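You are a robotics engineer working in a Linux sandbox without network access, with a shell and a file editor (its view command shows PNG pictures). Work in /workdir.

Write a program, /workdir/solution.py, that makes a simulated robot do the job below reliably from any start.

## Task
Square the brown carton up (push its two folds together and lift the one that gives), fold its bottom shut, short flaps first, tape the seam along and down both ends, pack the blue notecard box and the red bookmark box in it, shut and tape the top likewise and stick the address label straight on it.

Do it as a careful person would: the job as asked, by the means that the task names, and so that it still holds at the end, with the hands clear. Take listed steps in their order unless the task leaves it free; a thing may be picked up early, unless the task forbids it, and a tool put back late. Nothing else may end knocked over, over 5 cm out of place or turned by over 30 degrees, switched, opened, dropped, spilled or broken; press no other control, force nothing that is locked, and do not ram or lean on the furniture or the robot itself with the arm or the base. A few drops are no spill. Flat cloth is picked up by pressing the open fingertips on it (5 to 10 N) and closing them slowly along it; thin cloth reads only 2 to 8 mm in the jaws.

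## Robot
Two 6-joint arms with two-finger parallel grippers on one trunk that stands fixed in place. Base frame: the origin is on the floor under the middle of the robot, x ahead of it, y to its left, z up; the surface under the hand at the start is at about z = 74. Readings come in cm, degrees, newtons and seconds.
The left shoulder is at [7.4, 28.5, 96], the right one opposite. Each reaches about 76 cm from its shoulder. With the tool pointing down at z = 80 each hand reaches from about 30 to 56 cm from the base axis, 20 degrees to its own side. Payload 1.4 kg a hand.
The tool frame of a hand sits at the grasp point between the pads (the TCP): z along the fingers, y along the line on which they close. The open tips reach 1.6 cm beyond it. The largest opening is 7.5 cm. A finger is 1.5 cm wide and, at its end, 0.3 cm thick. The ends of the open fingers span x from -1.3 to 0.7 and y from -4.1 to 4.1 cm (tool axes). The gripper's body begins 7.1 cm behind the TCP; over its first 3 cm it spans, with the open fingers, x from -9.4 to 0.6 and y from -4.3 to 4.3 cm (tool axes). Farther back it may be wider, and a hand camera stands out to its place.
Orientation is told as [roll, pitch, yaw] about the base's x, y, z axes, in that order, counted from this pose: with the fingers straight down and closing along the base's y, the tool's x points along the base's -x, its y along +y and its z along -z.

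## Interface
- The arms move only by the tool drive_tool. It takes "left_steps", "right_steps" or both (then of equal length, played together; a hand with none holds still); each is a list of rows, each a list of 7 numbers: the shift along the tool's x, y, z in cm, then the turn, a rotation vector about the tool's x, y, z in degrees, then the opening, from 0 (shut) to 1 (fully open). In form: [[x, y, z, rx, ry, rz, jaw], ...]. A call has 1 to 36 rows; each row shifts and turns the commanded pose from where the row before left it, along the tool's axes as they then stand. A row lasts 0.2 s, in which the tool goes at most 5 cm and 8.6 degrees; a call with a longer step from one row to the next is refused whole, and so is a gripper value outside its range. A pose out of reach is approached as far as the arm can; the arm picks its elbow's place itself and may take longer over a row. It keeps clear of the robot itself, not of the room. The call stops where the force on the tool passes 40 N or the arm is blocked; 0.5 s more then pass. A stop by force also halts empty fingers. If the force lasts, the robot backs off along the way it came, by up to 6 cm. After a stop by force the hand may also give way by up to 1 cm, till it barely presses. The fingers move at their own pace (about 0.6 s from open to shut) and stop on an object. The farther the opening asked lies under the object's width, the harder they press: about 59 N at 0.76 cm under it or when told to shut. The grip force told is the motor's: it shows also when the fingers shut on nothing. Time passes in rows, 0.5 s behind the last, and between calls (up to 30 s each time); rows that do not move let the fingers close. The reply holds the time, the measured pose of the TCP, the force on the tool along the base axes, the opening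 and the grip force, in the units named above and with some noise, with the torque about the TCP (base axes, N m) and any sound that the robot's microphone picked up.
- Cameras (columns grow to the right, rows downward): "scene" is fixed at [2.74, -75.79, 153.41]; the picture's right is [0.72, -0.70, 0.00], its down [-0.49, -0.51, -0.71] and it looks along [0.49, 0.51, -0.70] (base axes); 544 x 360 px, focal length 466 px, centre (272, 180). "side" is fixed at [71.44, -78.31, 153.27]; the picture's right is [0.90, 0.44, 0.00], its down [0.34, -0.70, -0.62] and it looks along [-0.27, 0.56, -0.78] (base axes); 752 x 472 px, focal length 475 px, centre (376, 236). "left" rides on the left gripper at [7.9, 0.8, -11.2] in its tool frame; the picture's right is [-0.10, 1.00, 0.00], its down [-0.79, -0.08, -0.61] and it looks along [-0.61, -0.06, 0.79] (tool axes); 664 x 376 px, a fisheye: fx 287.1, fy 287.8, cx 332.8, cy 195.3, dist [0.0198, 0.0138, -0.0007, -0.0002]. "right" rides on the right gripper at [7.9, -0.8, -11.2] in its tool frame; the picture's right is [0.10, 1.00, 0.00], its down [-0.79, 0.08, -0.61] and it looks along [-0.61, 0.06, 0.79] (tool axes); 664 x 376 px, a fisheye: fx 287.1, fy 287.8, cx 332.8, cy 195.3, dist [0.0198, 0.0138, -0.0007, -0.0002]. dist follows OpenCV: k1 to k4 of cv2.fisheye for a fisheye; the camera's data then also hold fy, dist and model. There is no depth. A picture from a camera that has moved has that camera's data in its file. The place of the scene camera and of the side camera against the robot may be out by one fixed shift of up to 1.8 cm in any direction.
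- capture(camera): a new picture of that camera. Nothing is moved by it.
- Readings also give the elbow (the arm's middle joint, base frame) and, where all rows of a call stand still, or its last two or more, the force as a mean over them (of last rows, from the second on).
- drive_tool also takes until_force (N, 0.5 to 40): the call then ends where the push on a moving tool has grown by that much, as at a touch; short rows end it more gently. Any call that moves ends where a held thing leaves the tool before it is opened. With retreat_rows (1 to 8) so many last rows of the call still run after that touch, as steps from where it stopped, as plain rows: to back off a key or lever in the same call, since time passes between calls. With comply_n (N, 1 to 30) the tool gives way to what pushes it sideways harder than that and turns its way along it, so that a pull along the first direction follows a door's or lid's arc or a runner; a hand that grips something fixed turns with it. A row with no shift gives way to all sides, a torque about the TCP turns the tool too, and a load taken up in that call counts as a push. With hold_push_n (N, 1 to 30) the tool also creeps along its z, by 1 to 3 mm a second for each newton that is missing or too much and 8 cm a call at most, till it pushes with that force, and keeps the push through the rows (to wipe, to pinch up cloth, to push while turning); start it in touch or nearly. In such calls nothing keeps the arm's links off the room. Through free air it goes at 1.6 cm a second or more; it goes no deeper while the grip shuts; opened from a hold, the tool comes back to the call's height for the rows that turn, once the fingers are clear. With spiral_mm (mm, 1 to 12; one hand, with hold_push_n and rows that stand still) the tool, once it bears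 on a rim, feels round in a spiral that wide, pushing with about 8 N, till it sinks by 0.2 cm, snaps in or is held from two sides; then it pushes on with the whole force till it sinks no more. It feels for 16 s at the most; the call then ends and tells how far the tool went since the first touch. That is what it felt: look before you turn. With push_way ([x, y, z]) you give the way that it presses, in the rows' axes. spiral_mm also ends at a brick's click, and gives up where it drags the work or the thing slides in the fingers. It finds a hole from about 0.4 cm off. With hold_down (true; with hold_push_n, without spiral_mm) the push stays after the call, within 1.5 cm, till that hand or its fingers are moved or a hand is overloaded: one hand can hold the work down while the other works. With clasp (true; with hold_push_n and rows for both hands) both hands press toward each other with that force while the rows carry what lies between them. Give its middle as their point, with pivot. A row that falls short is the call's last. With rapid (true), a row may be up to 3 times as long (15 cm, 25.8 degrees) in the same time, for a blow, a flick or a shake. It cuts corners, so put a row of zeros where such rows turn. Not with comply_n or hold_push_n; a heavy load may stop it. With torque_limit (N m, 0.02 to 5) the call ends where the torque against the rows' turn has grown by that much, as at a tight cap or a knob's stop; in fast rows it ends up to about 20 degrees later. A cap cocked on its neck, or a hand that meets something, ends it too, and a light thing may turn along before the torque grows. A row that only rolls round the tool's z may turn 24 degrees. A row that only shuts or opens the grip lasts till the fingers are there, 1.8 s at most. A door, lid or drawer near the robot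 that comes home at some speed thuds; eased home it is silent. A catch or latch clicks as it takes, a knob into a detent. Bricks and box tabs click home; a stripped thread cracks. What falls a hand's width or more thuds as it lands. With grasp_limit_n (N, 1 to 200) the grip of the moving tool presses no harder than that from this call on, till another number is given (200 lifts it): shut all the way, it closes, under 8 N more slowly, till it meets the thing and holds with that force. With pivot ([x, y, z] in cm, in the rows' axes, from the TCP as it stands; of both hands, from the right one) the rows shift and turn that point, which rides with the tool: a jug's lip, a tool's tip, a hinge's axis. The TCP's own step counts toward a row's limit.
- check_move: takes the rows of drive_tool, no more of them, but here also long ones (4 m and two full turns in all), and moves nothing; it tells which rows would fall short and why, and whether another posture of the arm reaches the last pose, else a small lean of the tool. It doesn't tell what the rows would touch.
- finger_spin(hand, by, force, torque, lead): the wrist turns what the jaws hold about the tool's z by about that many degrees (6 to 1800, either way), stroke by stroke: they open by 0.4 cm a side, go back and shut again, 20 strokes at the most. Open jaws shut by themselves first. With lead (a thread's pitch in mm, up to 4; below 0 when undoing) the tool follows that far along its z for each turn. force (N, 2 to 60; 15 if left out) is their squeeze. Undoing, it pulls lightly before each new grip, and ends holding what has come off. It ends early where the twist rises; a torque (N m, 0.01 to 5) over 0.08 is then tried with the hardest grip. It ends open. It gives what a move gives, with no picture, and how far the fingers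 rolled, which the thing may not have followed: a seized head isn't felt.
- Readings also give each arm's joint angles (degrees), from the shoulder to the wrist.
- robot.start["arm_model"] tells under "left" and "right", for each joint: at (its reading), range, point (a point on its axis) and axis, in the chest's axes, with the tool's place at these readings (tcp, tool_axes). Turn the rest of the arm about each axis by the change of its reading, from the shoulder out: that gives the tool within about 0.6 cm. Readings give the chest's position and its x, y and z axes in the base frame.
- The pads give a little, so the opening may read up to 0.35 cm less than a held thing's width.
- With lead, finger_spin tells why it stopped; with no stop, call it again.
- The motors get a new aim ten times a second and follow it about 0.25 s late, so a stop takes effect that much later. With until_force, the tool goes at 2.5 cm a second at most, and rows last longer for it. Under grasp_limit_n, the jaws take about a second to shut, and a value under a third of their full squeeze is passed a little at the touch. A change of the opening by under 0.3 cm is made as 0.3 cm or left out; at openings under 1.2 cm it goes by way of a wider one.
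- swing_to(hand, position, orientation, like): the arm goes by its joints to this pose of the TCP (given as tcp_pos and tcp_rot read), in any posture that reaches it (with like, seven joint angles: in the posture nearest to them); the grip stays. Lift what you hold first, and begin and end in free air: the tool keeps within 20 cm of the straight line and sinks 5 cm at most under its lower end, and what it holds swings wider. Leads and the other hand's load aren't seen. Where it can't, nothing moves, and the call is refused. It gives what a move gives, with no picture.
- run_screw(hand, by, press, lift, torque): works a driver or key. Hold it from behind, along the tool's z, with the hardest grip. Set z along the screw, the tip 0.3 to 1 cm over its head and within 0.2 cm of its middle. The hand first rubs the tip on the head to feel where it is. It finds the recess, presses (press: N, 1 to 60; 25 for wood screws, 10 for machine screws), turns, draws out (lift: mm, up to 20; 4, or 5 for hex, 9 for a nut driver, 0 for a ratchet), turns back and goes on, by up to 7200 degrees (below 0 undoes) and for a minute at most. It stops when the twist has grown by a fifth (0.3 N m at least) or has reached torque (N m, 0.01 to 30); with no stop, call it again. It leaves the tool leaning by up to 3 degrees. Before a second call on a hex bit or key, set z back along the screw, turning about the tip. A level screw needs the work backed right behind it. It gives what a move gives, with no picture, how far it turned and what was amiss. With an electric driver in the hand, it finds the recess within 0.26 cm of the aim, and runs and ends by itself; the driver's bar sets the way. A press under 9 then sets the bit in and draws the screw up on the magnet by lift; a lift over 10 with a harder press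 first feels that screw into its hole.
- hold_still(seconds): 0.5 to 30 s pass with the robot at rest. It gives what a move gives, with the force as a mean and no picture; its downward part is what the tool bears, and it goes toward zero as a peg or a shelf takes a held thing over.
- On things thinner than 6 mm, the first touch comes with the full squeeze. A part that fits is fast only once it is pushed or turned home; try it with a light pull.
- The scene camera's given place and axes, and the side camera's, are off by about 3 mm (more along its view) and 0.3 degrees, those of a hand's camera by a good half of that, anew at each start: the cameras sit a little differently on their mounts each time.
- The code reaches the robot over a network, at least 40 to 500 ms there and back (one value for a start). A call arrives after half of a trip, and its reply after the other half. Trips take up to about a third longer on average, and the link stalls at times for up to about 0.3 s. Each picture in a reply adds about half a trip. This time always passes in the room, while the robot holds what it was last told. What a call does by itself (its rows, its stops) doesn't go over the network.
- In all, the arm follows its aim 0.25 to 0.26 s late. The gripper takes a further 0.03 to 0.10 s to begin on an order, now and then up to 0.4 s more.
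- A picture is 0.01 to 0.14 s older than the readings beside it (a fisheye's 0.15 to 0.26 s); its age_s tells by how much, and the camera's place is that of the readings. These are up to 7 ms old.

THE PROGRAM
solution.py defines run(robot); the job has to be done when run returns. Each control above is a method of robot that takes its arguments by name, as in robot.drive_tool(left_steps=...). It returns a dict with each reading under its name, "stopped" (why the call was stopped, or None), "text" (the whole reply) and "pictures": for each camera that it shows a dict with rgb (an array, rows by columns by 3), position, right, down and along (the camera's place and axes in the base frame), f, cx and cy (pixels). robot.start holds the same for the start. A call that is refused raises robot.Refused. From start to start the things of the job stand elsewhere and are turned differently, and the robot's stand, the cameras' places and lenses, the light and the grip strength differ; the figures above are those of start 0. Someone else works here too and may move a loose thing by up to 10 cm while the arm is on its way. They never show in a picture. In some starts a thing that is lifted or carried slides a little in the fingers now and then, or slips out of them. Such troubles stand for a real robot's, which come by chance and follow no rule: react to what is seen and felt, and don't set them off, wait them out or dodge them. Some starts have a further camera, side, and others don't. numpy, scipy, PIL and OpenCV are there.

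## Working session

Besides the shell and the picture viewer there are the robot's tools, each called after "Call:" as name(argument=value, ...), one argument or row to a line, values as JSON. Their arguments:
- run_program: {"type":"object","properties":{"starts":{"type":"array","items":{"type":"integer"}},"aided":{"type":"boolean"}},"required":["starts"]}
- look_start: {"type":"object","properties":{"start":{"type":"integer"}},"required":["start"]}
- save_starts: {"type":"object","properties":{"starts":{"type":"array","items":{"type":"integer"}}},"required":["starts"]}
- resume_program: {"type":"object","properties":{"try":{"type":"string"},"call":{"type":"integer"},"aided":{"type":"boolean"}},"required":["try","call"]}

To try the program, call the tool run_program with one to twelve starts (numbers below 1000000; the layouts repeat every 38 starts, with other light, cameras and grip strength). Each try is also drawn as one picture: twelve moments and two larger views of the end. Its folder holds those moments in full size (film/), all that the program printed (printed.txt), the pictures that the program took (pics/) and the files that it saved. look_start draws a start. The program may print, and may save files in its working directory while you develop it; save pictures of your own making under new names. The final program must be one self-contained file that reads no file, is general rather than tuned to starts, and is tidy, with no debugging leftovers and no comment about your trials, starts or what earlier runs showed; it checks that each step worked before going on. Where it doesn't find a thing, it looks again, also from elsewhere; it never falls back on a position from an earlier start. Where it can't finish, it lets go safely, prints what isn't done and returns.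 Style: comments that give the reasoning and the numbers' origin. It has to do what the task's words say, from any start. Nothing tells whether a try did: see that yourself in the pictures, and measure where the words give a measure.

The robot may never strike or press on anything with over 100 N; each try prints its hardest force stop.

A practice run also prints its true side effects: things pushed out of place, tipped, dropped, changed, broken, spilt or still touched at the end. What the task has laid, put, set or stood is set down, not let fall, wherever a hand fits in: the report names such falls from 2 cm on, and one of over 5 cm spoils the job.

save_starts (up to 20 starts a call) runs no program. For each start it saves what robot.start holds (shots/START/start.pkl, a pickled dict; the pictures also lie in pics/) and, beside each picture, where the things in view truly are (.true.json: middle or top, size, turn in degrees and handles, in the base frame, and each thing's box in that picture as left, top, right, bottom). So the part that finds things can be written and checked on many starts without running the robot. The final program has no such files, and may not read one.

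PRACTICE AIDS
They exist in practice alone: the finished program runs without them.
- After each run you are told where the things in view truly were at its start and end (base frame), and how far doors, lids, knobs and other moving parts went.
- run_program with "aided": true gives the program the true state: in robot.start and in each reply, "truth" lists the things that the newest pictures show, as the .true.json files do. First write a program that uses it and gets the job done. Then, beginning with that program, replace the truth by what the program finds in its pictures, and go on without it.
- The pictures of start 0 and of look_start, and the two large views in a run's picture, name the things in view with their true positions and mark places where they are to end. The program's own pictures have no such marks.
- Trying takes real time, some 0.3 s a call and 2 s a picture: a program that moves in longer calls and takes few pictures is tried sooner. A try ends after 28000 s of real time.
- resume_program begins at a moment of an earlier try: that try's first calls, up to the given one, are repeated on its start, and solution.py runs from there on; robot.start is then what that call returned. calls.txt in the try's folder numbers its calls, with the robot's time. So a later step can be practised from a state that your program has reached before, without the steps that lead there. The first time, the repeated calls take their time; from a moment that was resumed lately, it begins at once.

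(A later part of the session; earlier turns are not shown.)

```bash
cd /workdir && cat src/50_carry.py src/77_pack.py src/80_label.py
```

```text
# ---------------------------------------------------------------- picking and placing

@dataclass
class Grip:
    """The TCP's pose in a thing's own frame, with the jaws' opening before and width after."""
    place: np.ndarray
    turn: np.ndarray
    opening: float
    width: float

    def aim(self, thing, jaw=0, force=(0, 0, 0), contact=(0, 0, 0)):
        return Aim(thing.place + thing.turn @ self.place, thing.turn @ self.turn, jaw, vec(force),
                   (vec(contact) - self.place) @ self.turn)

    def held(self, thing, tool):
        turn = tool.turn @ self.turn.T
        return replace(thing, place=tool.place - turn @ self.place, turn=turn)

    def showing(self, thing, tool):
        """The same grip, with the thing where it is seen to be."""
        return replace(self, place=(tool.place - thing.place) @ thing.turn, turn=thing.turn.T @ tool.turn)

    def load(self, thing):
        if thing.name == GUN.name:
            weight, centre, balls = GUN_WEIGHT, vec(3.25, 0, 0), GUN_BALLS
        else:
            x, y, radius = thing.size / 2 - (1, 1, 0)
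            weight, centre, balls = 0.6, np.zeros(3), vec(list(product((-x, x), (-y, 0, y), [0], [radius])))
        return Load(weight, (centre - self.place) @ self.turn,
                    np.c_[(balls[:, :3] - self.place) @ self.turn, balls[:, 3]])


def handle_grip(camera_side, tilt, back=6, lean=0):
    """Across the gun's handle, the fingers tilting towards the roll and leaning about the handle."""
    turn = turned(X * lean) @ axes(vec(sin(tilt), 0, -cos(tilt)), camera_side * X)
    return Grip(vec(-back, -1.7, -0.2), turn, *((0.8, 3.5) if abs(lean) == 90 else (0.7, 2.2)))


TAPING = handle_grip(1, 15)
# Upright and close to the roll is best; the other grips are for a gun that lies far off or has fallen.
FETCHING = [handle_grip(side, tilt, back, lean) for lean, back, tilt, side
            in product((0, 90, -90, 180, 20, -20, 35, -35), (6, 10), (20, -15, 45, -45), (-1, 1))]
GUN_WEIGHT = 4.3
GUN_BALLS = vec([(x, -1.7, 0, 1.8) for x in (-13.7, -10.7, -7.7, -4.7)]
                + [(3.75 + 3 * cos(a), 0.85 + 3 * sin(a), z, 2.4) for a in range(0, 360, 60) for z in (-0.8, 0.8)]
                + [(13.3, -4.1, -1, 2.2), (13.3, -4.1, 1, 2.2), (10.3, -3.6, 0, 2.5), (-1.7, -2.6, 0, 2.5)])


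def box_grips(thing, tilts=(0, 15, 30, 45)):
    """From above across the width, the fingertips 1.6 cm down its sides."""
    width, _, height = thing.size
    return [Grip(Z * height / 2, pointing(towards, tilt), (width + 1.9) / OPENING, width)
            for tilt in tilts for towards in (90, -90)]


def ease_of_grip(work, hand, thing, grip):
    aim = grip.aim(thing, grip.opening)
    balls, way = hand_balls(grip.opening), {hand: [aim, aim.lifted(9)]}
    if (aim.place[2] + balls[:, :3] @ aim.turn[2] - balls[:, 3]).min() < TABLE - 0.6:
        return -9
    # Fingers may pass close by a neighbour; 1.5 cm more keeps that from ruling the choice.
    room = work.ease(thing, **way) + 1.5
    return room if room < NO_ROOM else min(room, work.ease(*{**work.things, thing.name: thing}.values(), **way))


def pick(work, hand, name, plan):
    """Grip the thing as plan(thing) says. Returns the grip, with the thing not yet lifted."""
    arms = work.arms
    for _ in range(3):
        thing = work.things[name]
        grip = plan(thing)
        over = grip.aim(thing, grip.opening).lifted(9)
        # Held as for taping, the camera would be past the roll, which it has to see.
        work.travel(**{hand: over.shifted(5 * thing.turn[:, 0] * (grip is TAPING))})
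        found = work.find(thing, work.picture(hand, *work.eyes.fixed))
        if alike(found, thing, 2, 12) and alike(arms.aim[hand], over, 6, 5):
            break
    else:
        raise Failed(f"the {name} does not stay where it was seen")
    aim = grip.aim(found, grip.opening)
    arms.move(**{hand: aim.lifted(5)})
    arms.move(step=1.5, **{hand: aim})
    # Someone may have moved the thing while the hand came down. The hand now hides most of it.
    there = work.fit(found, work.picture(hand, *work.eyes.fixed), spread=(0.5, 0.5, 2), share=0.03)
    check(there and np.linalg.norm(there.place - found.place) < 1.2, f"the {name} has been moved")
    # The small boxes are light card: 14 N carries them and leaves them whole.
    width = arms.grip(hand, 0, grasp_limit_n=200 if name == GUN.name else 14)
    check(abs(width - grip.width) < 0.7, f"the {hand} hand has missed the {name}")
    work.homes.setdefault(name, found)
    work.carried[hand], arms.load[hand] = (found, grip), grip.load(found)
    return grip


def seated(work, hand, thing, grip):
    """The grip as the cameras now show it: a thing may have slid or turned between the pads."""
    arms = work.arms
    arms.load[hand] = replace(arms.load[hand], balls=Load().balls)
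    views, tool = work.picture(*HANDS, *work.eyes.fixed), arms.measured(hand)

    def slid(change):
        return grip.held(thing, Aim(tool.place + tool.turn @ (change * (1, 0, 1)), tool.turn @ turned(change * Y)))

    found = work.fit(grip.held(thing, tool), views, slid, (0.5, 4, 0.5))
    if found:
        grip = grip.showing(found, tool)
    arms.load[hand] = grip.load(thing)
    return grip


def put(work, hand, thing, grip, opening=None):
    """Lower the thing from above its place and let go."""
    arms = work.arms
    arms.move(step=1, **{hand: grip.aim(thing).shifted(-0.1 * Z)})
    check(abs(arms.width(hand) - grip.width) < 0.7, f"the {thing.name} is no longer in the {hand} hand")
    work.unload(hand)
    arms.move(**{hand: grip.aim(thing)})
    arms.grip(hand, opening or grip.opening, grasp_limit_n=200)
    arms.move(step=1.5, **{hand: arms.aim[hand].lifted(9)})
    work.note(thing)


# How high things are carried: just over the boxes.
LOW = 4


def skimming(work, hand, thing, grip, first, last):
    """Aims that take the held thing from one aim to another with its lowest point just over the table."""
    ends = [grip.held(thing, aim).place for aim in (first, last)]
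    balls, way = grip.load(thing).balls, []
    # Turning joint by joint keeps the wrist within its range.
    turns = Posture(work.arms.mount[hand], np.linspace(*(work.arms.joints(hand, aim) for aim in (first, last)), 16)).turn
    for place, turn in zip(np.linspace(*ends, 16), turns):
        place = place + turn @ grip.turn.T @ grip.place
        way.append(Aim(vec(*place[:2], TABLE + LOW - (balls[:, :3] @ turn[2] - balls[:, 3]).min()), turn, 0))
    return way + [way[-1].towards(last, k) for k in (0.5, 1)]


def carry(work, hand, name, way):
    """Go that way if it is free, and gently: what slips out then falls least far, and stays where it falls."""
    q = work.arms.joints(hand, way[1:])
    if slack(q).min() > 2 and work.arms.clearance(hand, q, work.boxes(name)).min() > 0.5:
        work.arms.move(step=2.2, turn=5.5, **{hand: way})
    else:
        work.travel(name, **{hand: way[-1]})


def shift(work, hand, name, places, grips):
    """Take the thing to the first of the places that suits, and return that place."""
    def plan(thing):
        nonlocal goal
        usable = [(grip, room) for grip in grips if (room := ease_of_grip(work, hand, thing, grip)) > NO_ROOM]
        # Pads that close askew to a thing's faces may twist it, so such grips come last.
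        pairs = sorted(product(places, usable), key=lambda c: np.abs(c[1][0].turn[:, 1]).max() < 0.99)
        goal, (grip, _) = choose(f"move the {name}", pairs,
                                 lambda c: min(c[1][1], ease_of_grip(work, hand, c[0], c[1][0])), ample=1.5)
        return grip

    goal = None
    grip = pick(work, hand, name, plan)
    thing = work.things[name]
    work.arms.move(step=1, **{hand: grip.aim(thing).shifted(LOW * Z)})
    carry(work, hand, name, skimming(work, hand, thing, grip, grip.aim(thing), grip.aim(goal).shifted(LOW * Z)))
    put(work, hand, goal, grip)
    return goal


def gun_places(work, yaws):
    """Free places for the gun to the right of the work."""
    places = (laid(GUN, work.edge + x, y, yaw) for yaw, y, x in product(yaws, range(-61, -42, 3), (15, 12, 18, 21)))
    return [place for place in places if work.gap_round(place, "carton") > 2]


def tilted(gun, edge, angle):
    """The lying gun tilted onto that edge of it, which is given as a direction in its own frame."""
    turn = gun.turn @ turned(cross(Z, edge) * angle)
    return replace(gun, turn=turn, place=vec(*gun.place[:2], TABLE - (GUN_BALLS[:, :3] @ turn[2] - GUN_BALLS[:, 3]).min()))


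def gun_stages(work):
    """Postures in which the gun can be let go of on its way, each with the one that it then rests in.

    To be turned over it is stood on its roll and roller in between. Held by its faces it cannot be
    laid quite flat, and settles by itself as the fingers leave.
    """
    flats = [place for yaw in range(0, 360, 30) for place in gun_places(work, [yaw])[2::8]]
    stable = flats + [tilted(flat, *how) for how in ((level(39.5), 90), (Y, 180)) for flat in flats]
    return [*zip(stable, stable),
            *((tilted(flat, edge, angle), flat) for angle, edge in product((25, 45), (Y, -Y)) for flat in flats)]


def next_places(work, goals, room):
    """Of the places that one grip can take the gun to, those from which the fewest more lead to a goal."""
    def grips_at(gun):
        reached = slack(work.arms.joints("right", [grip.aim(gun) for grip in FETCHING])) > 0
        return {k for k in np.flatnonzero(reached) if ease_of_grip(work, "right", gun, FETCHING[k]) > room}

    now, places, stages = grips_at(work.things[GUN.name]), goals, None
    while now and places:
        arriving = set().union(*map(grips_at, places))
        if arriving & now:
            return places
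        stages = [(stage, grips_at(resting)) for stage, resting in gun_stages(work)] if stages is None else stages
        places = [stage for stage, leaving in stages if leaving & arriving]
        stages = [(stage, leaving) for stage, leaving in stages if not leaving & arriving]
    return []


def bring_gun(work, goals):
    """Bring the gun from however it lies to one of the goals, in stages where one grip will not do."""
    for _ in range(6):
        if any(alike(work.things[GUN.name], goal, 2, 6) for goal in goals):
            return
        places = next_places(work, goals[:12], 0.7) or next_places(work, goals[:12], NO_ROOM)
        if shift(work, "right", GUN.name, places, FETCHING).turn[2, 2] < 0.99:
            work.look_for("right", GUN.name)
    raise Failed("the tape gun cannot be turned the right way")


def ready_places(work):
    """The wrist can roll far enough to take the gun for taping only if it lies turned to the left."""
    places = sorted(gun_places(work, (30, 38, 46)), key=lambda place: place.place[1])
    return [place for place in places if ease_of_grip(work, "right", place, TAPING) > 2.5]


def ready_gun(work):
    bring_gun(work, ready_places(work))


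def clear_gun(work):
    """Lay the gun ready now if that takes it out of the way."""
    if any(place.place[1] < work.things[GUN.name].place[1] for place in ready_places(work)):
        ready_gun(work)


def return_gun(work):
    bring_gun(work, [work.homes[GUN.name]])


def box_grip(work, thing, tilts=(0,)):
    return roomiest(box_grips(thing, tilts), partial(ease_of_grip, work, "left", thing))


def make_handy(work, name):
    """Move a box, where needed, to the left of the work and within reach of the upright left hand.

    One that the left hand can hardly take is first brought nearer by the right one.
    """
    def handiness(box):
        yield box.box().corners()[:, 1].min() - 9
        yield box_grip(work, box)[1]

    def rate(place):
        yield work.over_table(place.box().corners()) + 0.5
        yield work.gap_round(place) - 1
        yield from handiness(place) if hand == "left" else [box_grip(work, place, (0, 15, 30))[1]]
        yield roomiest(grips, partial(ease_of_grip, work, hand, place))[1] + 0.5

    rooms = [roomiest(box_grips(work.things[name]), partial(ease_of_grip, work, hand, work.things[name]))[1]
             for hand in HANDS]
    for hand in ("left",) if rooms[0] > min(1, rooms[1]) else ("right", "left"):
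        thing = work.things[name]
        grips = [grip for grip in box_grips(thing) if ease_of_grip(work, hand, thing, grip) > 0]
        if (now := least(handiness(thing))) > 2:
            return
        spots = product(work.edge + np.arange(6, 26, 3), range(-8, 40, 3), thing.yaw + np.arange(-135, 181, 45))
        place, room = best_place(thing, spots, rate)
        if room > max(now + 0.8, 0):
            shift(work, hand, name, [place], grips)
    check(box_grip(work, work.things[name])[1] > NO_ROOM, f"there is no room to take the {name}")


def clear_goods(work):
    # The one farther left goes first, as it may be in the other's way.
    for name in sorted((good.name for good in GOODS), key=lambda name: -work.things[name].place[1]):
        make_handy(work, name)


# ---------------------------------------------------------------- packing

def lowering(carton, thing):
    """The left hand's aims from above the flaps to the thing's place beside a long wall.

    From its body to its camera the hand is 19.8 cm long, with 20.6 between the short flaps. So the
    body goes in first, and moves up to its flap before the camera follows. High up, the fingers
    tilt away from the shoulder for reach; low down, they lean out to keep the body off the wall.
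    """
    (d, n, _), (width, _, height) = carton.turn.T, thing.size
    side, away = n if thing.name == GOODS[0].name else -n, level(heading(carton.place - BELIEVED["left"].place))
    # The floor is two layers of card.
    place = vec(*carton.place[:2], TABLE + 2 * CARD + height + 0.4)
    return [Aim(place + up * Z + along * d + share * (5.8 - width / 2) * side,
                turned(cross(tilt * away + 8 * share * side, Z)) @ axes(-Z, d), 0)
            for up, along, share, tilt in ((21, 0, 0, 25), (12, 1, 0, 15), (7, 1.2, 0.3, 5), (4.5, 1.2, 0.5, 0),
                                           (2.8, -0.8, 1, 0), (0, -0.8, 1, 0))]


def packing_place(work, also):
    """A place for the open carton at which it can be packed and its short flaps taken."""
    def rate(carton):
        # On its shut bottom it stands firmly even 3 cm over the table's edge.
        yield work.over_table(carton.box().corners()) + 4
        yield work.gap_round(carton)
        for good in GOODS:
            yield work.ease(without=["carton"], left=lowering(carton, good))
            yield box_grip(work.supposing(carton), work.things[good.name])[1] + 1
        yield from (short_style(work, hand, carton, carton)[1] + 1 for hand in HANDS)
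        yield from also(carton)

    spots = product(work.edge + np.arange(5, 24, 2), range(-16, 10, 2), (100, 112, 88))
    return choose_place("pack the carton", standing_carton((38, -6), 100, False), spots, rate)


def lies_inside(work, good):
    """Whether a look from above shows the box's colour over half of its own area of the carton's floor."""
    carton = work.carton
    floor = np.stack(np.broadcast_arrays(*np.ix_(np.arange(-10, 10, 0.25), np.arange(-6.7, 6.7, 0.25)), -2), axis=-1)
    for hand in HANDS:
        for view in work.look_at(hand, carton.place, 32, tilts=(0, 10)):
            colours, free = view.sample(carton.place + floor @ carton.turn.T)
            if (free * (colour_classes(colours, view)[good.material] > 0.8)).sum() / 16 > 0.25 * good.size[:2].prod():
                return True
    return False


def pack(work, good):
    arms, name = work.arms, good.name
    if box_grip(work, work.things[name])[1] < 0:
        make_handy(work, name)
    grip = pick(work, "left", name, lambda thing: box_grip(work, thing)[0])
    thing, way = work.things[name], lowering(work.carton, good)
    arms.move(step=1, left=grip.aim(thing).shifted(5 * Z))
    work.travel(name, left=way[0])
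    arms.move(step=1.2, left=way)
    check(arms.measured("left").place[2] < way[-1].place[2] + 1, f"the {name} does not go down into the carton")
    work.unload("left")
    jaw = (grip.width + 0.8) / OPENING
    arms.grip("left", jaw, grasp_limit_n=200)
    arms.move(step=1.5, left=[replace(aim, jaw=jaw) for aim in way[::-1]])
    check(lies_inside(work, good), f"the {name} is not in the carton")
    del work.things[name]


# ---------------------------------------------------------------- the label

# The label sticks 2.3 cm out of its feeder; the fingertips take this much of that.
BITE = 1.4
# Ways to pinch it: how steeply the fingers come down, their slant in its plane, and the roll.
AT_LABEL = list(product((35, 45), (-25, 0, -50, -70, 25), (90, -90)))
# As the leaflet shows it: the label's middle lies this far from the seam, on the near flap.
BESIDE_SEAM = 3.5


def label_from(end, towards, pitch):
    """The label with its held end at a point, running towards a heading and dipping by the pitch."""
    turn = turned(Z * (towards - 90)) @ turned(-X * pitch)
    return replace(LABEL, place=end + turn[:, 1] * LABEL.size[1] / 2, turn=turn)


def held_end(label):
    return label.place - label.turn[:, 1] * LABEL.size[1] / 2


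def label_grip(style):
    turn = pointing(90 + style[1], 90, style[2])
    return Grip((BITE - LABEL.size[1] / 2) * Y - turn @ TIP, turn, 0.4, 0)


def peeling(label, style):
    """Aims for: before the label and astride it; pinching it and peeling it up off the feeder.

    Its first 3.2 cm bend up into line with the fingers, so the hand rises as they shut.
    """
    grip, pitch, towards = label_grip(style), style[0], wrap(label.yaw + 90, 180)
    end = label.place - LABEL.size[1] / 2 * level(towards)
    steps = ((BITE * sin(pitch), 0), (3.2 * sin(pitch), 3.2 - 3.2 * cos(pitch)), (4, 0.8), (7, 2), (12, 2))
    astride, *lifted = (grip.aim(label_from(end + up * Z + ahead * level(towards), towards, pitch))
                        for up, ahead in steps)
    astride.jaw = grip.opening
    return [astride.shifted(-4 * level(towards + style[1])), astride], lifted


def sticking(carton, grip, up, jaw=0):
    """The label's held end that far over its place."""
    end = top_of(carton) + carton.turn @ vec(LABEL.size[1] / 2, BESIDE_SEAM, up)
    return grip.aim(label_from(end, carton.yaw + 180, 35), jaw)


def dabbing(carton, slant, along, across=0.0, force=0.0, up=0.0):
    """The right fingertips, 3 cm apart, on the label."""
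    point = top_of(carton) + carton.turn @ vec(along, BESIDE_SEAM + across, up)
    return tips_at(point, pointing(carton.yaw + slant, 30), 0.4, -force * Z)


def label_style(work):
    """The best ways for the left hand to take the label and the right one to press it on, and the room left."""
    carton, label = work.carton, work.things[LABEL.name]

    def rate(choice):
        style, slant = choice
        yield work.ease(work.things[FEEDER.name], label, left=chain(*peeling(label, style)))
        yield work.ease(carton, left=[sticking(carton, label_grip(style), up) for up in (12, 2)],
                        right=dabbing(carton, slant, -3))

    return roomiest(product(AT_LABEL, (-20, -40)), rate)


def label_in_hand(work, grip):
    """The grip as the cameras show it. The label may have turned between the pads, and it droops a little."""
    tool = work.arms.measured("left")
    held = grip.held(LABEL, tool)

    def bent(change):
        turn = held.turn @ turned(Z * change[2]) @ turned(-X * (6 + change[3]))
        return replace(held, place=held_end(held) + held.turn @ (*change[:2], 0) + turn[:, 1] * LABEL.size[1] / 2, turn=turn)

    views = work.look_at("right", held.place, 25, facing=held.turn[:, 2]) + work.picture(*work.eyes.fixed)
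    found = work.fit(held, views, bent, (0.4, 0.4, 3, 4))
    check(found, "the label is not in the left hand")
    turn = axes(held.turn[:, 2], found.turn[:, 0])
    return grip.showing(replace(held, place=held_end(found) + turn[:, 1] * LABEL.size[1] / 2, turn=turn), tool)


def stick_label(work):
    arms = work.arms
    label = work.things[LABEL.name]
    work.note(feeder_under(work.find(label, work.look_at("left", label.place, 25) + work.picture(*work.eyes.fixed))))
    if label_style(work)[1] < 0.8:
        slide(work, "take the label", product(work.edge + np.arange(8, 28, 3), range(-34, -8, 4), (128, 115, 100)),
              lambda carton: [label_style(work.supposing(carton))[1]])
    carton, ((style, slant), room) = work.carton, label_style(work)
    check(room > NO_ROOM, "there is no room to take the label")
    (before, astride), (pinched, *lifted) = peeling(work.things[LABEL.name], style)
    work.rest("right")
    work.travel(left=before)
    arms.move(step=1, left=astride)
    arms.move(step=0.4, left=pinched)
    arms.move(step=1, left=lifted)
    # It hangs 7 cm below the fingers and its glue must touch nothing on the way.
    grip = label_grip(style)
    arms.load["left"] = replace(grip.load(LABEL), weight=0)
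    carry(work, "left", LABEL.name, [lifted[-1].towards(sticking(carton, grip, 14), k) for k in np.linspace(0, 1, 12)])
    arms.load["left"] = Load()
    grip = label_in_hand(work, grip)
    del work.things[LABEL.name]
    # The far end lands first and is pressed on; the held end then slides off the lower finger.
    arms.move(step=1, left=sticking(carton, grip, 3))
    work.travel(right=dabbing(carton, slant, -3, up=5))
    arms.move(step=1, right=[dabbing(carton, slant, -3, force=force) for force in (0, 6)])
    arms.move(step=1, left=sticking(carton, grip, 2))
    arms.grip("left", 0.25)
    arms.move(step=1, left=sticking(carton, grip, 3.2, 0.25).shifted(4 * level(carton.yaw)))
    work.rest("left")
    # The pads grip so well that a wipe would drag the carton along, so the label is dabbed down.
    for along in np.linspace(-3.8, 3.8, 6):
        arms.move(step=1, right=replace(arms.aim["right"], force=np.zeros(3)).shifted(1.5 * Z))
        arms.move(step=1, right=[dabbing(carton, slant, along, up=1.5), dabbing(carton, slant, along, force=6)])
    arms.move(right=dabbing(carton, slant, 3.8, up=6))


def check_label(work):
    carton = work.inspect()
    wanted = label_from(top_of(carton) + carton.turn @ vec(LABEL.size[1] / 2, BESIDE_SEAM, 0), carton.yaw + 180, 0)
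    found = work.fit(wanted, work.look_at("right", wanted.place, 22) + work.picture(*work.eyes.fixed))
    check(found and alike(found, wanted, 2, 5), "the label is not seen to lie straight on the carton")
```

```bash
cd /workdir && cat src/65_flaps.py src/70_tape.py src/75_turn.py
```

```text
# ---------------------------------------------------------------- folding the flaps

# The flaps, with the carton's length pointing to the robot's left.
SHORT, NEAR, FAR = {"left": 0, "right": 1}, 2, 3


def on_flap(carton, k, turn, angle, force=0.0, jaw=0.35, radius=5.3):
    """The flap between the open fingers, the outer one's pad pushing it over."""
    hinge, inward = carton.hinge(k)
    pad = -np.sign(inward @ turn[:, 1]) * jaw * OPENING / 2 * Y
    onwards = inward * cos(angle) - Z * sin(angle)
    point = hinge + radius * (inward * sin(angle) + Z * cos(angle)) - 0.2 * onwards
    return replace(tips_at(point - turn @ pad, turn, jaw, force * onwards), contact=TIP + pad)


# Ways to hold a hand at a short flap: its tilt along the crease and, for reach, its lean inwards.
AT_SHORTS = [(25, 0), (10, 0), (40, 0), (25, 10), (25, 20), (10, 20), (40, 20), (25, 30)]


def short_turn(carton, hand, style, angle=0):
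    """The jaws close across the flap. Deep in the carton the fingers lean, to keep off its rim."""
    inward = carton.hinge(SHORT[hand])[1]
    lean = turned(cross(inward, Z) * np.interp(angle, (0, 100), (style[1], 20)))
    return lean @ pointing(heading(inward) + (90 if hand == "left" else -90), style[0])


def on_short(carton, hand, style, angle, force=0.0):
    # Half folded, the flap lies across the jaws, and would wedge between them unless they are wide.
    jaw = np.interp(angle, (8, 35, 70, 100), (0.35, 0.55, 0.55, 0.35))
    return on_flap(carton, SHORT[hand], short_turn(carton, hand, style, angle), angle, force, jaw)


def over_short(carton, hand, style, radius=5.2, jaw=0):
    """Astride the flap. Pinched, it bends out nearly into line with the fingers."""
    (hinge, inward), angle = carton.hinge(SHORT[hand]), carton.upper[SHORT[hand]] if jaw else -0.8 * style[1]
    return tips_at(hinge + radius * (inward * sin(angle) + Z * cos(angle)), short_turn(carton, hand, style), jaw)


def short_style(work, hand, found, goal):
    """The best way for that hand to take its short flap and fold it at the goal, and the room left."""
    def rate(style):
        way = [on_short(goal, hand, style, angle) for angle in (0, 45, 90, 137)]
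        way.append(way[0].shifted(4 * Z))
        taking = [over_short(replace(found, upper=np.zeros(4)), hand, style, radius, 0.7) for radius in (9, 5)]
        return min(work.ease(replace(goal, upper=SHUT), **{hand: way}),
                   work.ease(replace(found, upper=SHUT), **{hand: taking}) + 1)

    return roomiest(AT_SHORTS, rate)


def take_shorts(work, goal, styles):
    """Pinch both short flaps, and by them slide the carton to the goal and make it square."""
    arms, found = work.arms, work.carton

    def pinching(pose, *how):
        return {hand: over_short(pose, hand, styles[hand], *how) for hand in HANDS}

    work.travel(**pinching(found, 9, 0.7))
    arms.move(step=1.5, **pinching(found, 5.2, 0.7))
    # Leaning fingers would tip the light carton, unless the upright ones already hold it.
    for hand in sorted(HANDS, key=lambda hand: styles[hand][1]):
        arms.move(**{hand: pinching(found)[hand]})
        check(0.05 < arms.grip(hand, 0) < 1, "the fingers have missed a flap")
    way = together([pinching(replace(pose, corner=corner))
                    for pose, corner in zip(sliding(found, goal), np.linspace(found.corner, 90, 7))])
    arms.move(step=1, turn=3, **{hand: [aim.shifted(0.3 * Z) for aim in aims] + aims[-1:] for hand, aims in way.items()})
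    trailing = np.mean([arms.measured(hand).tip - arms.aim[hand].tip for hand in HANDS], axis=0)
    work.note(replace(found, place=goal.place + trailing * (1, 1, 0), turn=goal.turn, corner=90))


def fold_short(work, hand, style):
    """Fold that hand's short flap, while the other hand pinches another flap and takes up the push.

    A flap springs back by 55 degrees, so it has to be folded as far as it goes, to 137. It gives at
    about 5.5 N. The soft arm trails a stiffer flap, and the finger would then slide down to the
    crease, so the force is corrected every 20 degrees.
    """
    arms, carton, other, k = work.arms, work.carton, other_than(hand), SHORT[hand]
    anchor, held, (hinge, inward) = arms.aim[other], arms.measured(other).tip, carton.hinge(k)

    def push(*way):
        arms.move(step=1, **{hand: list(way), other: [replace(anchor, force=-aim.force * (1, 1, 0)) for aim in way]})

    force, reached = 5.5, carton.upper[k]
    if not arms.aim[hand].jaw:
        # Pinching jaws open under load, lest the tube spring out of square and block the flap.
        push(replace(arms.aim[hand], force=force * inward))
    for angle in (angle for angle in (20, 40, 60, 80, 100, 120, 140) if angle > carton.upper[k] + 5):
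        push(*(on_short(carton, hand, style, angle - before, force) for before in (12, 0)))
        tool, moved = arms.measured(hand), (arms.measured(other).tip - held) * (1, 1, 0)
        out = tool.place + tool.turn @ arms.aim[hand].contact - hinge - moved
        reached = np.degrees(np.arctan2(out @ inward, out[2]))
        if reached < angle - 35:
            break
        force += 0.08 * (angle - reached) + 1.5 * (angle == 120)
    work.note(replace(carton, upper=np.where(np.arange(4) == k, max(reached - 55, carton.upper[k]), carton.upper)))
    push(*(on_short(carton, hand, style, min(reached, angle)) for angle in (120, 90, 60)),
         over_short(replace(carton, upper=np.zeros(4)), hand, style, 9, 0.35))
    arms.grip(other, 0.6)
    arms.move(**{other: arms.aim[other].backed(5)})
    check(reached > 120, "a short flap does not go in")


def at_long_end(carton, hand, hold, angle, jaw=0):
    """A long flap, at that angle, between the fingers at the hand's own end of it."""
    (k, tilt, roll), away = hold, carton.yaw + 180 * (hand == "left")
    hinge, inward = carton.hinge(k)
    swing = turned(cross(Z, inward) * angle)
    return tips_at(hinge - 7.8 * level(away) + swing @ (4.8 * Z), swing @ pointing(away, tilt, roll), jaw)


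def hold_by_long(work, hand, passing):
    """Hold the carton by a long flap, clear of the other hand's way."""
    carton = work.carton

    def taking(hold):
        on = at_long_end(carton, hand, hold, carton.upper[hold[0]], 0.7)
        return [on.backed(3).shifted(2 * Z), on]

    off, on = taking(choose("hold the carton", product((FAR, NEAR), (15, 35, 65, 55, 75), (0, 180)), lambda hold: min(
        work.ease(replace(carton, upper=SHUT), **{hand: aim, other_than(hand): passing}) for aim in taking(hold))))
    work.travel(**{hand: off, other_than(hand): passing[0]})
    work.arms.move(step=1.5, **{hand: on})
    check(0.05 < work.arms.grip(hand, 0) < 1, "the fingers have missed a flap")


def fold_shorts(work, goal):
    """Fold the short flaps in, unless they are. The first one then keeps the tube square for the second."""
    if work.carton.upper[:2].max() < 20:
        styles = {hand: short_style(work, hand, work.carton, replace(goal, corner=90))[0] for hand in HANDS}
        take_shorts(work, goal, styles)
        fold_short(work, "left", styles["left"])
    for hand in HANDS:
        carton, resting = work.carton, work.carton.upper[SHORT[hand]]
        if resting < 65:
            style = short_style(work, hand, carton, carton)[0]
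            way = [on_short(carton, hand, style, angle) for angle in (resting - 10, 70, 137)]
            hold_by_long(work, other_than(hand), [way[0].shifted(5 * Z), *way])
            work.arms.move(step=1.5, **{hand: way[0]})
            fold_short(work, hand, style)


# Ways to hold the hands at the long flaps, each coming along the creases from its own end. The left
# one pinches its flap; the right one only pushes, so besides its tilt it may slant against the creases.
AT_LONGS = {"left": [(FAR, tilt, 0) for tilt in (65, 55, 75)],
            "right": list(product((-10, -20, -28), (35, 45, 25)))}
HALF_SHUT = 50
# Where the flaps come to rest once all four have been folded.
AJAR = vec(86, 86, 45, 45)


def long_turn(carton, style):
    return pointing(carton.yaw + style[0], style[1])


def top_of(carton):
    """The middle of the seam when the upper flaps are shut."""
    return carton.place + (CREASE[2] + CARD / 2) * Z


def bending_far(carton, style, angle, jaw=0):
    """The far flap pinched at its left end and turned about its crease.

    The crease takes 50 N cm. With 9 N downwards along a line 5.5 cm inside it, the hand gives
    that moment, and the carton neither slides nor tips.
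    """
    aim, (hinge, inward) = at_long_end(carton, "left", style, angle, jaw), carton.hinge(FAR)
    line = hinge + 7.8 * level(carton.yaw) + min(5.5, angle / 3) * inward
    return replace(aim, force=-9 * Z * (jaw == 0), contact=(line - aim.place) @ aim.turn)


def far_way(carton, style):
    """The left hand's aims: off its flap and astride it, bending it, drawing off."""
    d, angles = level(carton.yaw), np.linspace(carton.upper[FAR], HALF_SHUT, 7)
    on, last = bending_far(carton, style, angles[0], 0.7), bending_far(carton, style, HALF_SHUT, 0.3)
    bending = [bending_far(carton, style, angle) for angle in angles]
    return [on.shifted(3 * d + 3 * Z), on], bending, [last, last.shifted(5 * d)]


def on_both_shorts(carton):
    """Fully open, the fingers just span the gap between the two short flaps."""
    on = tips_at(top_of(carton) + 1.5 * level(carton.yaw + 90) - 0.9 * Z, pointing(carton.yaw - 90, 25), 1, -2 * Z)
    return [on.backed(10), on.backed(3), on]


def on_both_longs(carton, style, along, angle, force):
    """One finger on each long flap, so that their sideways pushes cancel."""
    gap = (WIDTH - 2 * 5.4 * sin(angle) + CARD * cos(angle) + 1.5 * abs(sin(style[0]))) / abs(cos(style[0]))
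    point = top_of(carton) + along * level(carton.yaw) + 5.4 * cos(angle) * Z
    return tips_at(point, long_turn(carton, style), min(1, gap / OPENING), -force * Z)


def shutting(carton, style, along):
    return [on_both_longs(carton, style, along, angle, 14) for angle in (HALF_SHUT, 60, 70, 80, 90)]


def near_way(carton, style):
    """The right hand's aims: over its flap and outside it, pushing it half shut, shutting both, drawing off.

    While one finger pushes, the hand is rolled so that the other passes over the far flap's edge.
    """
    d = level(carton.yaw)
    steps = ((-20, 0, 10, 18), (-20, 0, 6.5, 18), (0, 2, 6, 18), (10, 6, 6, 18), (20, 8, 6, 18), (35, 8.5, 5.8, 18),
             (HALF_SHUT, 8.5, 5.5, 12))
    way = [on_flap(carton, NEAR, turned(-roll * d) @ long_turn(carton, style), angle, force, 1, radius).shifted(2 * d)
           for angle, force, radius, roll in steps]
    leaving = [on_both_longs(carton, style, 2, angle, 0) for angle in (90, 60, 40)] + [way[0].shifted(3 * Z)]
    return way[:2], way[2:], shutting(carton, style, 2 + 3 * sin(style[0])), leaving


def chain(*parts):
    return [aim for part in parts for aim in (part if isinstance(part, list) else [part])]


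def long_style(work, carton, hand):
    way = far_way if hand == "left" else near_way
    return roomiest(AT_LONGS[hand], lambda style: work.ease(replace(carton, upper=SHUT), **{hand: chain(*way(carton, style))}))


def fold_longs(work):
    """Fold the long flaps down once; they then stay about half shut.

    The short flaps stand some 10 degrees proud, and a long flap would wedge on their edges. So
    they are held down until the far flap lies on them.
    """
    arms, carton = work.arms, work.carton
    left, right = (long_style(work, carton, hand)[0] for hand in HANDS)
    (taking, bending, leaving), (over, pushing, pressing, rising) = far_way(carton, left), near_way(carton, right)
    holding = on_both_shorts(carton)
    work.travel(left=taking[0], right=holding[0])
    arms.move(step=1.5, left=taking[1])
    check(0.05 < arms.grip("left", 0) < 1, "the fingers have missed a flap")
    arms.move(step=1.5, right=holding)
    arms.move(step=1, turn=3, left=bending)
    arms.move(right=[holding[0], *over])
    # The left hand takes up the right one's push, or the carton would slide and tip.
    for aim in pushing:
        arms.move(step=1, right=aim, left=replace(bending[-1], force=bending[-1].force - aim.force * (1, 1, 0)))
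    arms.move(step=1, right=replace(pressing[0], force=-10 * Z), left=replace(bending[-1], force=np.zeros(3)))
    for hand, way in (("left", leaving), ("right", pressing)):
        for aim in way:
            arms.move(step=1, **{hand: aim})
    arms.move(step=1, right=rising)
    work.note(replace(carton, upper=AJAR))


# ---------------------------------------------------------------- taping

# In the gun's frame: the roller that presses the tape on.
ROLLER, ROLLER_RADIUS = vec(14.25, -5.15, 0), 1.1
# From the carton's middle to the roller's, when it runs on an end wall.
ON_WALL = (LENGTH + CARD) / 2 + ROLLER_RADIUS


def gun_on(carton, along, up, lean):
    """The gun with its roller so far along and above the seam's middle, its handle leaning ahead."""
    d = level(carton.yaw)
    nose, back = -Z * cos(lean) - d * sin(lean), Z * sin(lean) - d * cos(lean)
    turn = np.c_[nose, back, cross(nose, back)]
    return replace(GUN, place=top_of(carton) + along * d + up * Z - turn @ ROLLER, turn=turn)


def rolling(carton, grip, steps):
    """Aims for steps of: along, up, lean, push along, push down."""
    return [grip.aim(gun_on(carton, along, up, lean), 0, ahead * level(carton.yaw) - down * Z, ROLLER)
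            for along, up, lean, ahead, down in steps]


AT_THE_WALL = (-ON_WALL, -5, -35)
UP_THE_WALL = ((*AT_THE_WALL, 4, 0), (-ON_WALL, -2.2, -30, 4, 0))
ONTO_THE_TOP = ((-ON_WALL, -1.5, -25, 2, 0), (-ON_WALL, 1.3, -15, 0, -1), (-9.6, 1.3, -5, 0, 0), (-9.6, 1.1, 0, 0, 7),
                (-4, 1.1, 10, 1, 7))
ALONG_THE_TOP = ((2, 1.1, 25, 1, 8), (8, 1.1, 42, 1, 8), (9.4, 1.1, 46, 0, 7))
DOWN_THE_WALL = ((9.4, 1.1, 48, 0, 1), (12.2, 1.1, 48, 0.5, 0), (12.2, -2.4, 48, 0, 1), (ON_WALL, -2.4, 48, -5, 2),
                 (ON_WALL, -4, 48, -5, 2), (ON_WALL, -5.5, 48, -5, 2))
CUTTING = ((ON_WALL, -5.5, 40, -5, 0), (ON_WALL, -5.5, 32, -5, 0), (13.5, -5.5, 25, -3, 0), (16, -4, 25, 0, 0))
# A free length of 10 cm tears off at the blade.
TEARING = ((15, 7, 25, 0, 0),)
BEFORE_THE_WALL = (-16, -5, -35, 0, 0)
# Back over the carton, not past it: beside it the table may end.
GOING_BACK = ((15, 4, 25, 0, 0), (8, 4, 25, 0, 0), (0, 4, 15, 0, 0), (-9, 4, -5, 0, 0), (-15, 3, -20, 0, 0),
              (-16, -1, -30, 0, 0), BEFORE_THE_WALL)
TAPE_RUN = UP_THE_WALL + ONTO_THE_TOP + ALONG_THE_TOP + DOWN_THE_WALL + CUTTING + TEARING + GOING_BACK


def steadying(carton, hold, force=0.0):
    """The shut left fingers on the far flap, clear of the tape, against the gun's push on the last wall."""
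    along, towards, tilt, roll = hold
    return tips_at(top_of(carton) + carton.turn @ vec(along, -5.3, 0.1), pointing(towards, tilt, roll), 0, -force * Z)


HOLDS = list(product((5, 2, -2), (-105, -90), (72, 60), (-80, -45, 0)))
HOLDING_FORCE = 13
ACROSS_SEAM = (180, 50)


def hold_for(work, carton):
    """The best way for the left hand to steady the carton while the gun passes, and the room left."""
    arms, load = work.arms, TAPING.load(GUN)
    way = rolling(carton, TAPING, ALONG_THE_TOP + DOWN_THE_WALL + CUTTING + GOING_BACK)
    gun_arm = arms.commanded_balls("right", way, load)

    def rate(hold):
        steady = steadying(carton, hold, HOLDING_FORCE)
        yield work.ease(replace(carton, upper=SHUT), without=[GUN.name], loads={"right": load}, right=way, left=steady)
        # The robot lets the right fingers come no nearer than 5.2 cm to the left elbow.
        yield gap_between(arms.commanded_balls("left", [steady]), gun_arm).min() - 5.2

    return roomiest(HOLDS, rate, 2.7)


def roll_on(work, grip, steps, holding):
    """Take the gun through the steps while the left hand takes up its push. Returns what was heard."""
    arms, d = work.arms, level(work.carton.yaw)
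    arms.heard = ""
    # One call a step: the arms then catch up with their aims, and the roller cuts no corners.
    for aim in rolling(work.carton, grip, steps):
        arms.move(step=1, turn=4, right=aim, left=replace(holding, force=holding.force - 0.5 * (aim.force @ d) * d))
    return arms.heard


def follow_wall(work, grip):
    """The push may have slid the carton along; the roller shows where its wall now is."""
    carton, gun = work.carton, grip.held(GUN, work.arms.measured("right"))
    d = level(carton.yaw)
    work.note(replace(carton, place=carton.place + ((gun.place + gun.turn @ ROLLER - carton.place) @ d + ON_WALL) * d))


def lay_tape(work, grip, pressing, hold):
    """Lay one strip from end wall to end wall. Tape that sticks and unwinds is heard to rip."""
    arms = work.arms
    for push in (5, 7):
        heard = roll_on(work, grip, [(*AT_THE_WALL, force, 0) for force in (1, push)], pressing)
        follow_wall(work, grip)
        if "rip" in heard:
            break
    roll_on(work, grip, UP_THE_WALL, pressing)
    follow_wall(work, grip)
    roll_on(work, grip, ONTO_THE_TOP, pressing)
    # From here on the tape holds the flaps down, and the left hand makes way for the gun.
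    arms.move(left=[replace(pressing, force=np.zeros(3)), pressing.backed(6)])
    beside, steady = steadying(work.carton, hold), steadying(work.carton, hold, HOLDING_FORCE)
    work.travel(GUN.name, left=beside.shifted(4 * Z))
    arms.move(step=1, left=[beside, steady])
    if "snap" not in roll_on(work, grip, ALONG_THE_TOP + DOWN_THE_WALL + CUTTING, steady):
        roll_on(work, grip, TEARING, steady)
    back = rolling(work.carton, grip, GOING_BACK)
    arms.move(right=back, left=[beside] + [beside.backed(3).shifted(2 * Z)] * (len(back) - 1))


def tape_seam(work):
    arms, hold = work.arms, hold_for(work, work.carton)[0]
    open_on, pressing = on_both_longs(work.carton, ACROSS_SEAM, 4, 35, 0), shutting(work.carton, ACROSS_SEAM, 4)
    work.travel(left=open_on.shifted(5 * Z))
    arms.move(step=1, left=[open_on, *pressing])
    work.note(replace(work.carton, upper=SHUT))
    grip = pick(work, "right", GUN.name, lambda gun: TAPING)
    parked, (ready,) = work.things[GUN.name], rolling(work.carton, grip, [BEFORE_THE_WALL])
    arms.move(step=1, right=grip.aim(parked).shifted(LOW * Z))
    carry(work, "right", GUN.name, skimming(work, "right", GUN, grip, grip.aim(parked), ready))
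    grip = seated(work, "right", GUN, grip)
    lay_tape(work, grip, pressing[-1], hold)
    carry(work, "right", GUN.name, skimming(work, "right", GUN, grip, grip.aim(parked), arms.aim["right"])[::-1])
    put(work, "right", parked, seated(work, "right", GUN, grip))


def bare_share(views, middle, way, steps):
    """The share of those steps along a face's middle line at which there is seen to be no tape.

    Against the card beside it, the tape is redder by 0.25 and yellower by 0.6 in log colour; where it
    glares it is pinker by 0.15 instead. Overexposed pixels tell nothing.
    """
    across = np.arange(-6, 6.1, 0.25)
    points = middle + steps[:, None, None] * way[0] + across[:, None] * cross(*way)
    votes = np.zeros(len(steps))
    for view in views:
        colours, free = view.sample(points)
        hues, sides = -np.diff(tint_and_light(colours)[0], axis=-1), free & (np.abs(across) > 4)
        sharpness = (unit(view.place - middle) @ way[1] - 0.25) * view.focal[0] / np.linalg.norm(view.place - middle)
        if sharpness > 0 and sides.sum() > 10:
            redder, yellower = np.moveaxis(hues - np.median(hues[sides], axis=0), -1, 0)
            taped = (redder > 0.08) | (yellower > 0.25) | (redder - yellower > 0.09)
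            vote = np.where(taped, 1, -1.0 * (colours.max(axis=-1) < 245))
            votes += sharpness * (vote * free)[:, np.abs(across) < 0.8].sum(axis=1)
    return (votes < 0).mean()


def gaps_in_tape(work):
    """The shares that lack tape: of the seam, and of the first 4 cm down each end wall."""
    carton, top, d = work.carton, top_of(work.carton), level(work.carton.yaw)
    ends = [(top + out * (LENGTH + CARD) / 2, out) for out in (d, -d)]
    views = [view for hand, (edge, out) in zip(HANDS, ends) for view in work.look_at(hand, edge, 20, (45, 60), out)]
    views += work.picture(*work.eyes.fixed)
    return [bare_share(views, top, (d, Z), np.arange(-10, 10, 0.25)),
            *(bare_share(views, edge, (-Z, out), np.arange(1.2, 4, 0.2)) for edge, out in ends)]


# ---------------------------------------------------------------- turning the carton over

# Ways to set a hand against an end wall: its slant off the wall's normal, the side that it comes
# from (0: the shut end, 90: the near long wall), and its roll. In all, the idle finger clears the carton.
CLASPS = [(*way, roll) for way in ((40, 60), (40, 75), (40, 45), (50, 60), (50, 75), (30, 60), (30, 75), (30, 45),
                                   (30, 20), (30, 0), (40, 0)) for roll in (90, 270)]
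# The wrists follow the tipping carton only this far. The table then turns it on between the pads.
FOLLOWED = 60


def clasping(carton, hand, style, force=0.0, off=0.0):
    """Only the pads have much friction, so the open jaws straddle the corner and one pad's edge presses."""
    (slant, around, roll), (d, n, u) = style, carton.turn.T
    around += max(0, np.degrees(np.arccos(min(1, u[2]))) - FOLLOWED)
    out, whence = d if hand == "left" else -d, u * cos(around) + n * sin(around)
    turn = axes(-out * cos(slant) - whence * sin(slant), whence) @ turned(Z * roll)
    pad = -np.sign(whence @ turn[:, 1]) * OPENING / 2 * Y
    point = carton.place + 4 * n + out * ((LENGTH + CARD) / 2 + off)
    return replace(tips_at(point - turn @ pad, turn, 1, -force * out), contact=TIP + pad)


def clasp_style(work, hand, poses):
    def rate(style):
        way = [clasping(pose, hand, style) for pose in poses]
        ends = [clasping(pose, hand, style, off=2.5) for pose in (poses[0], poses[-1])]
        return min(work.ease(without=["carton"], **{hand: way + ends}), work.ease(poses[0], **{hand: way[0]}))

    return roomiest(CLASPS, rate)


def rooms_to_clasp(work, poses):
    yield work.passage(poses)
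    for hand in HANDS[::-1]:
        yield clasp_style(work, hand, poses)[1]


def clasp(work, poses):
    """Take the carton between both hands through the poses."""
    arms, styles = work.arms, {hand: clasp_style(work, hand, poses)[0] for hand in HANDS}

    def both(carton, *how):
        return {hand: clasping(carton, hand, styles[hand], *how) for hand in HANDS}

    work.travel(**both(poses[0], 0, 2.5))
    # It weighs 1 N; 8 N gives friction to spare and leaves the walls flat.
    arms.move(step=1, **together([both(poses[0], force) for force in (0, 8)]))
    arms.move(step=1, turn=3, **together([both(pose, 8) for pose in poses]))
    arms.move(step=1, **together([both(poses[-1]), both(poses[-1], 0, 2.5)]))
    work.note(poses[-1])


def laying(standing):
    """The carton on its way from standing on its open flaps to lying with them towards the robot.

    It is turned in the air, set on the far flap's edge, and laid over that edge.
    """
    way = [standing]
    for angle, away, clear in ((0, 0, 1.5), (15, 0, 1.5), (30, -1, 1.5), (45, -2, 1.5), (FOLLOWED, -3, 0.5),
                               (70, -1, 0), (80, 1, 0), (90, 3, -0.2)):
        pose = tipped(standing.place + away * level(standing.yaw - 90), standing.yaw, angle - 90, 90)
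        way.append(replace(pose, upper=SHUT,
                           place=pose.place + (TABLE + clear - np.concatenate(replace(pose, upper=SHUT).parts())[:, 2].min()) * Z))
    return way


def slide(work, what, spots, rate):
    """Slide the standing carton between both hands to the nearest of the spots that suits."""
    def rooms_at(place):
        yield work.over_table(place.box().corners()) + 3
        yield work.gap_round(place) + 1
        yield from rate(place)
        yield from (room + 0.5 for room in rooms_to_clasp(work, sliding(work.carton, place)))

    clasp(work, sliding(work.carton, choose_place(what, work.carton, spots, rooms_at)))
    work.inspect()


def lay_down(work):
    """Slide the carton to where both hands can tip it over and one can then raise it, and tip it."""
    def rate(standing):
        way = laying(standing)
        yield from rooms_to_clasp(work, way)
        yield roomiest(PINCHES, lambda pinch: work.ease(way[-1], **{pinch[0]: taking_long(way[-1], pinch)}))[1]

    for enough in (1.5, 0.5):
        if least(rate(work.carton)) < enough:
            slide(work, "tip the carton over", product(work.edge + np.arange(9, 28, 3), range(-22, 0, 4), (95, 85, 105)), rate)
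    standing = work.carton
    clasp(work, laying(standing))
    check(work.inspect(otherwise=[standing]).turn[2, 1] > 0.9, "the carton has not tipped over")
```

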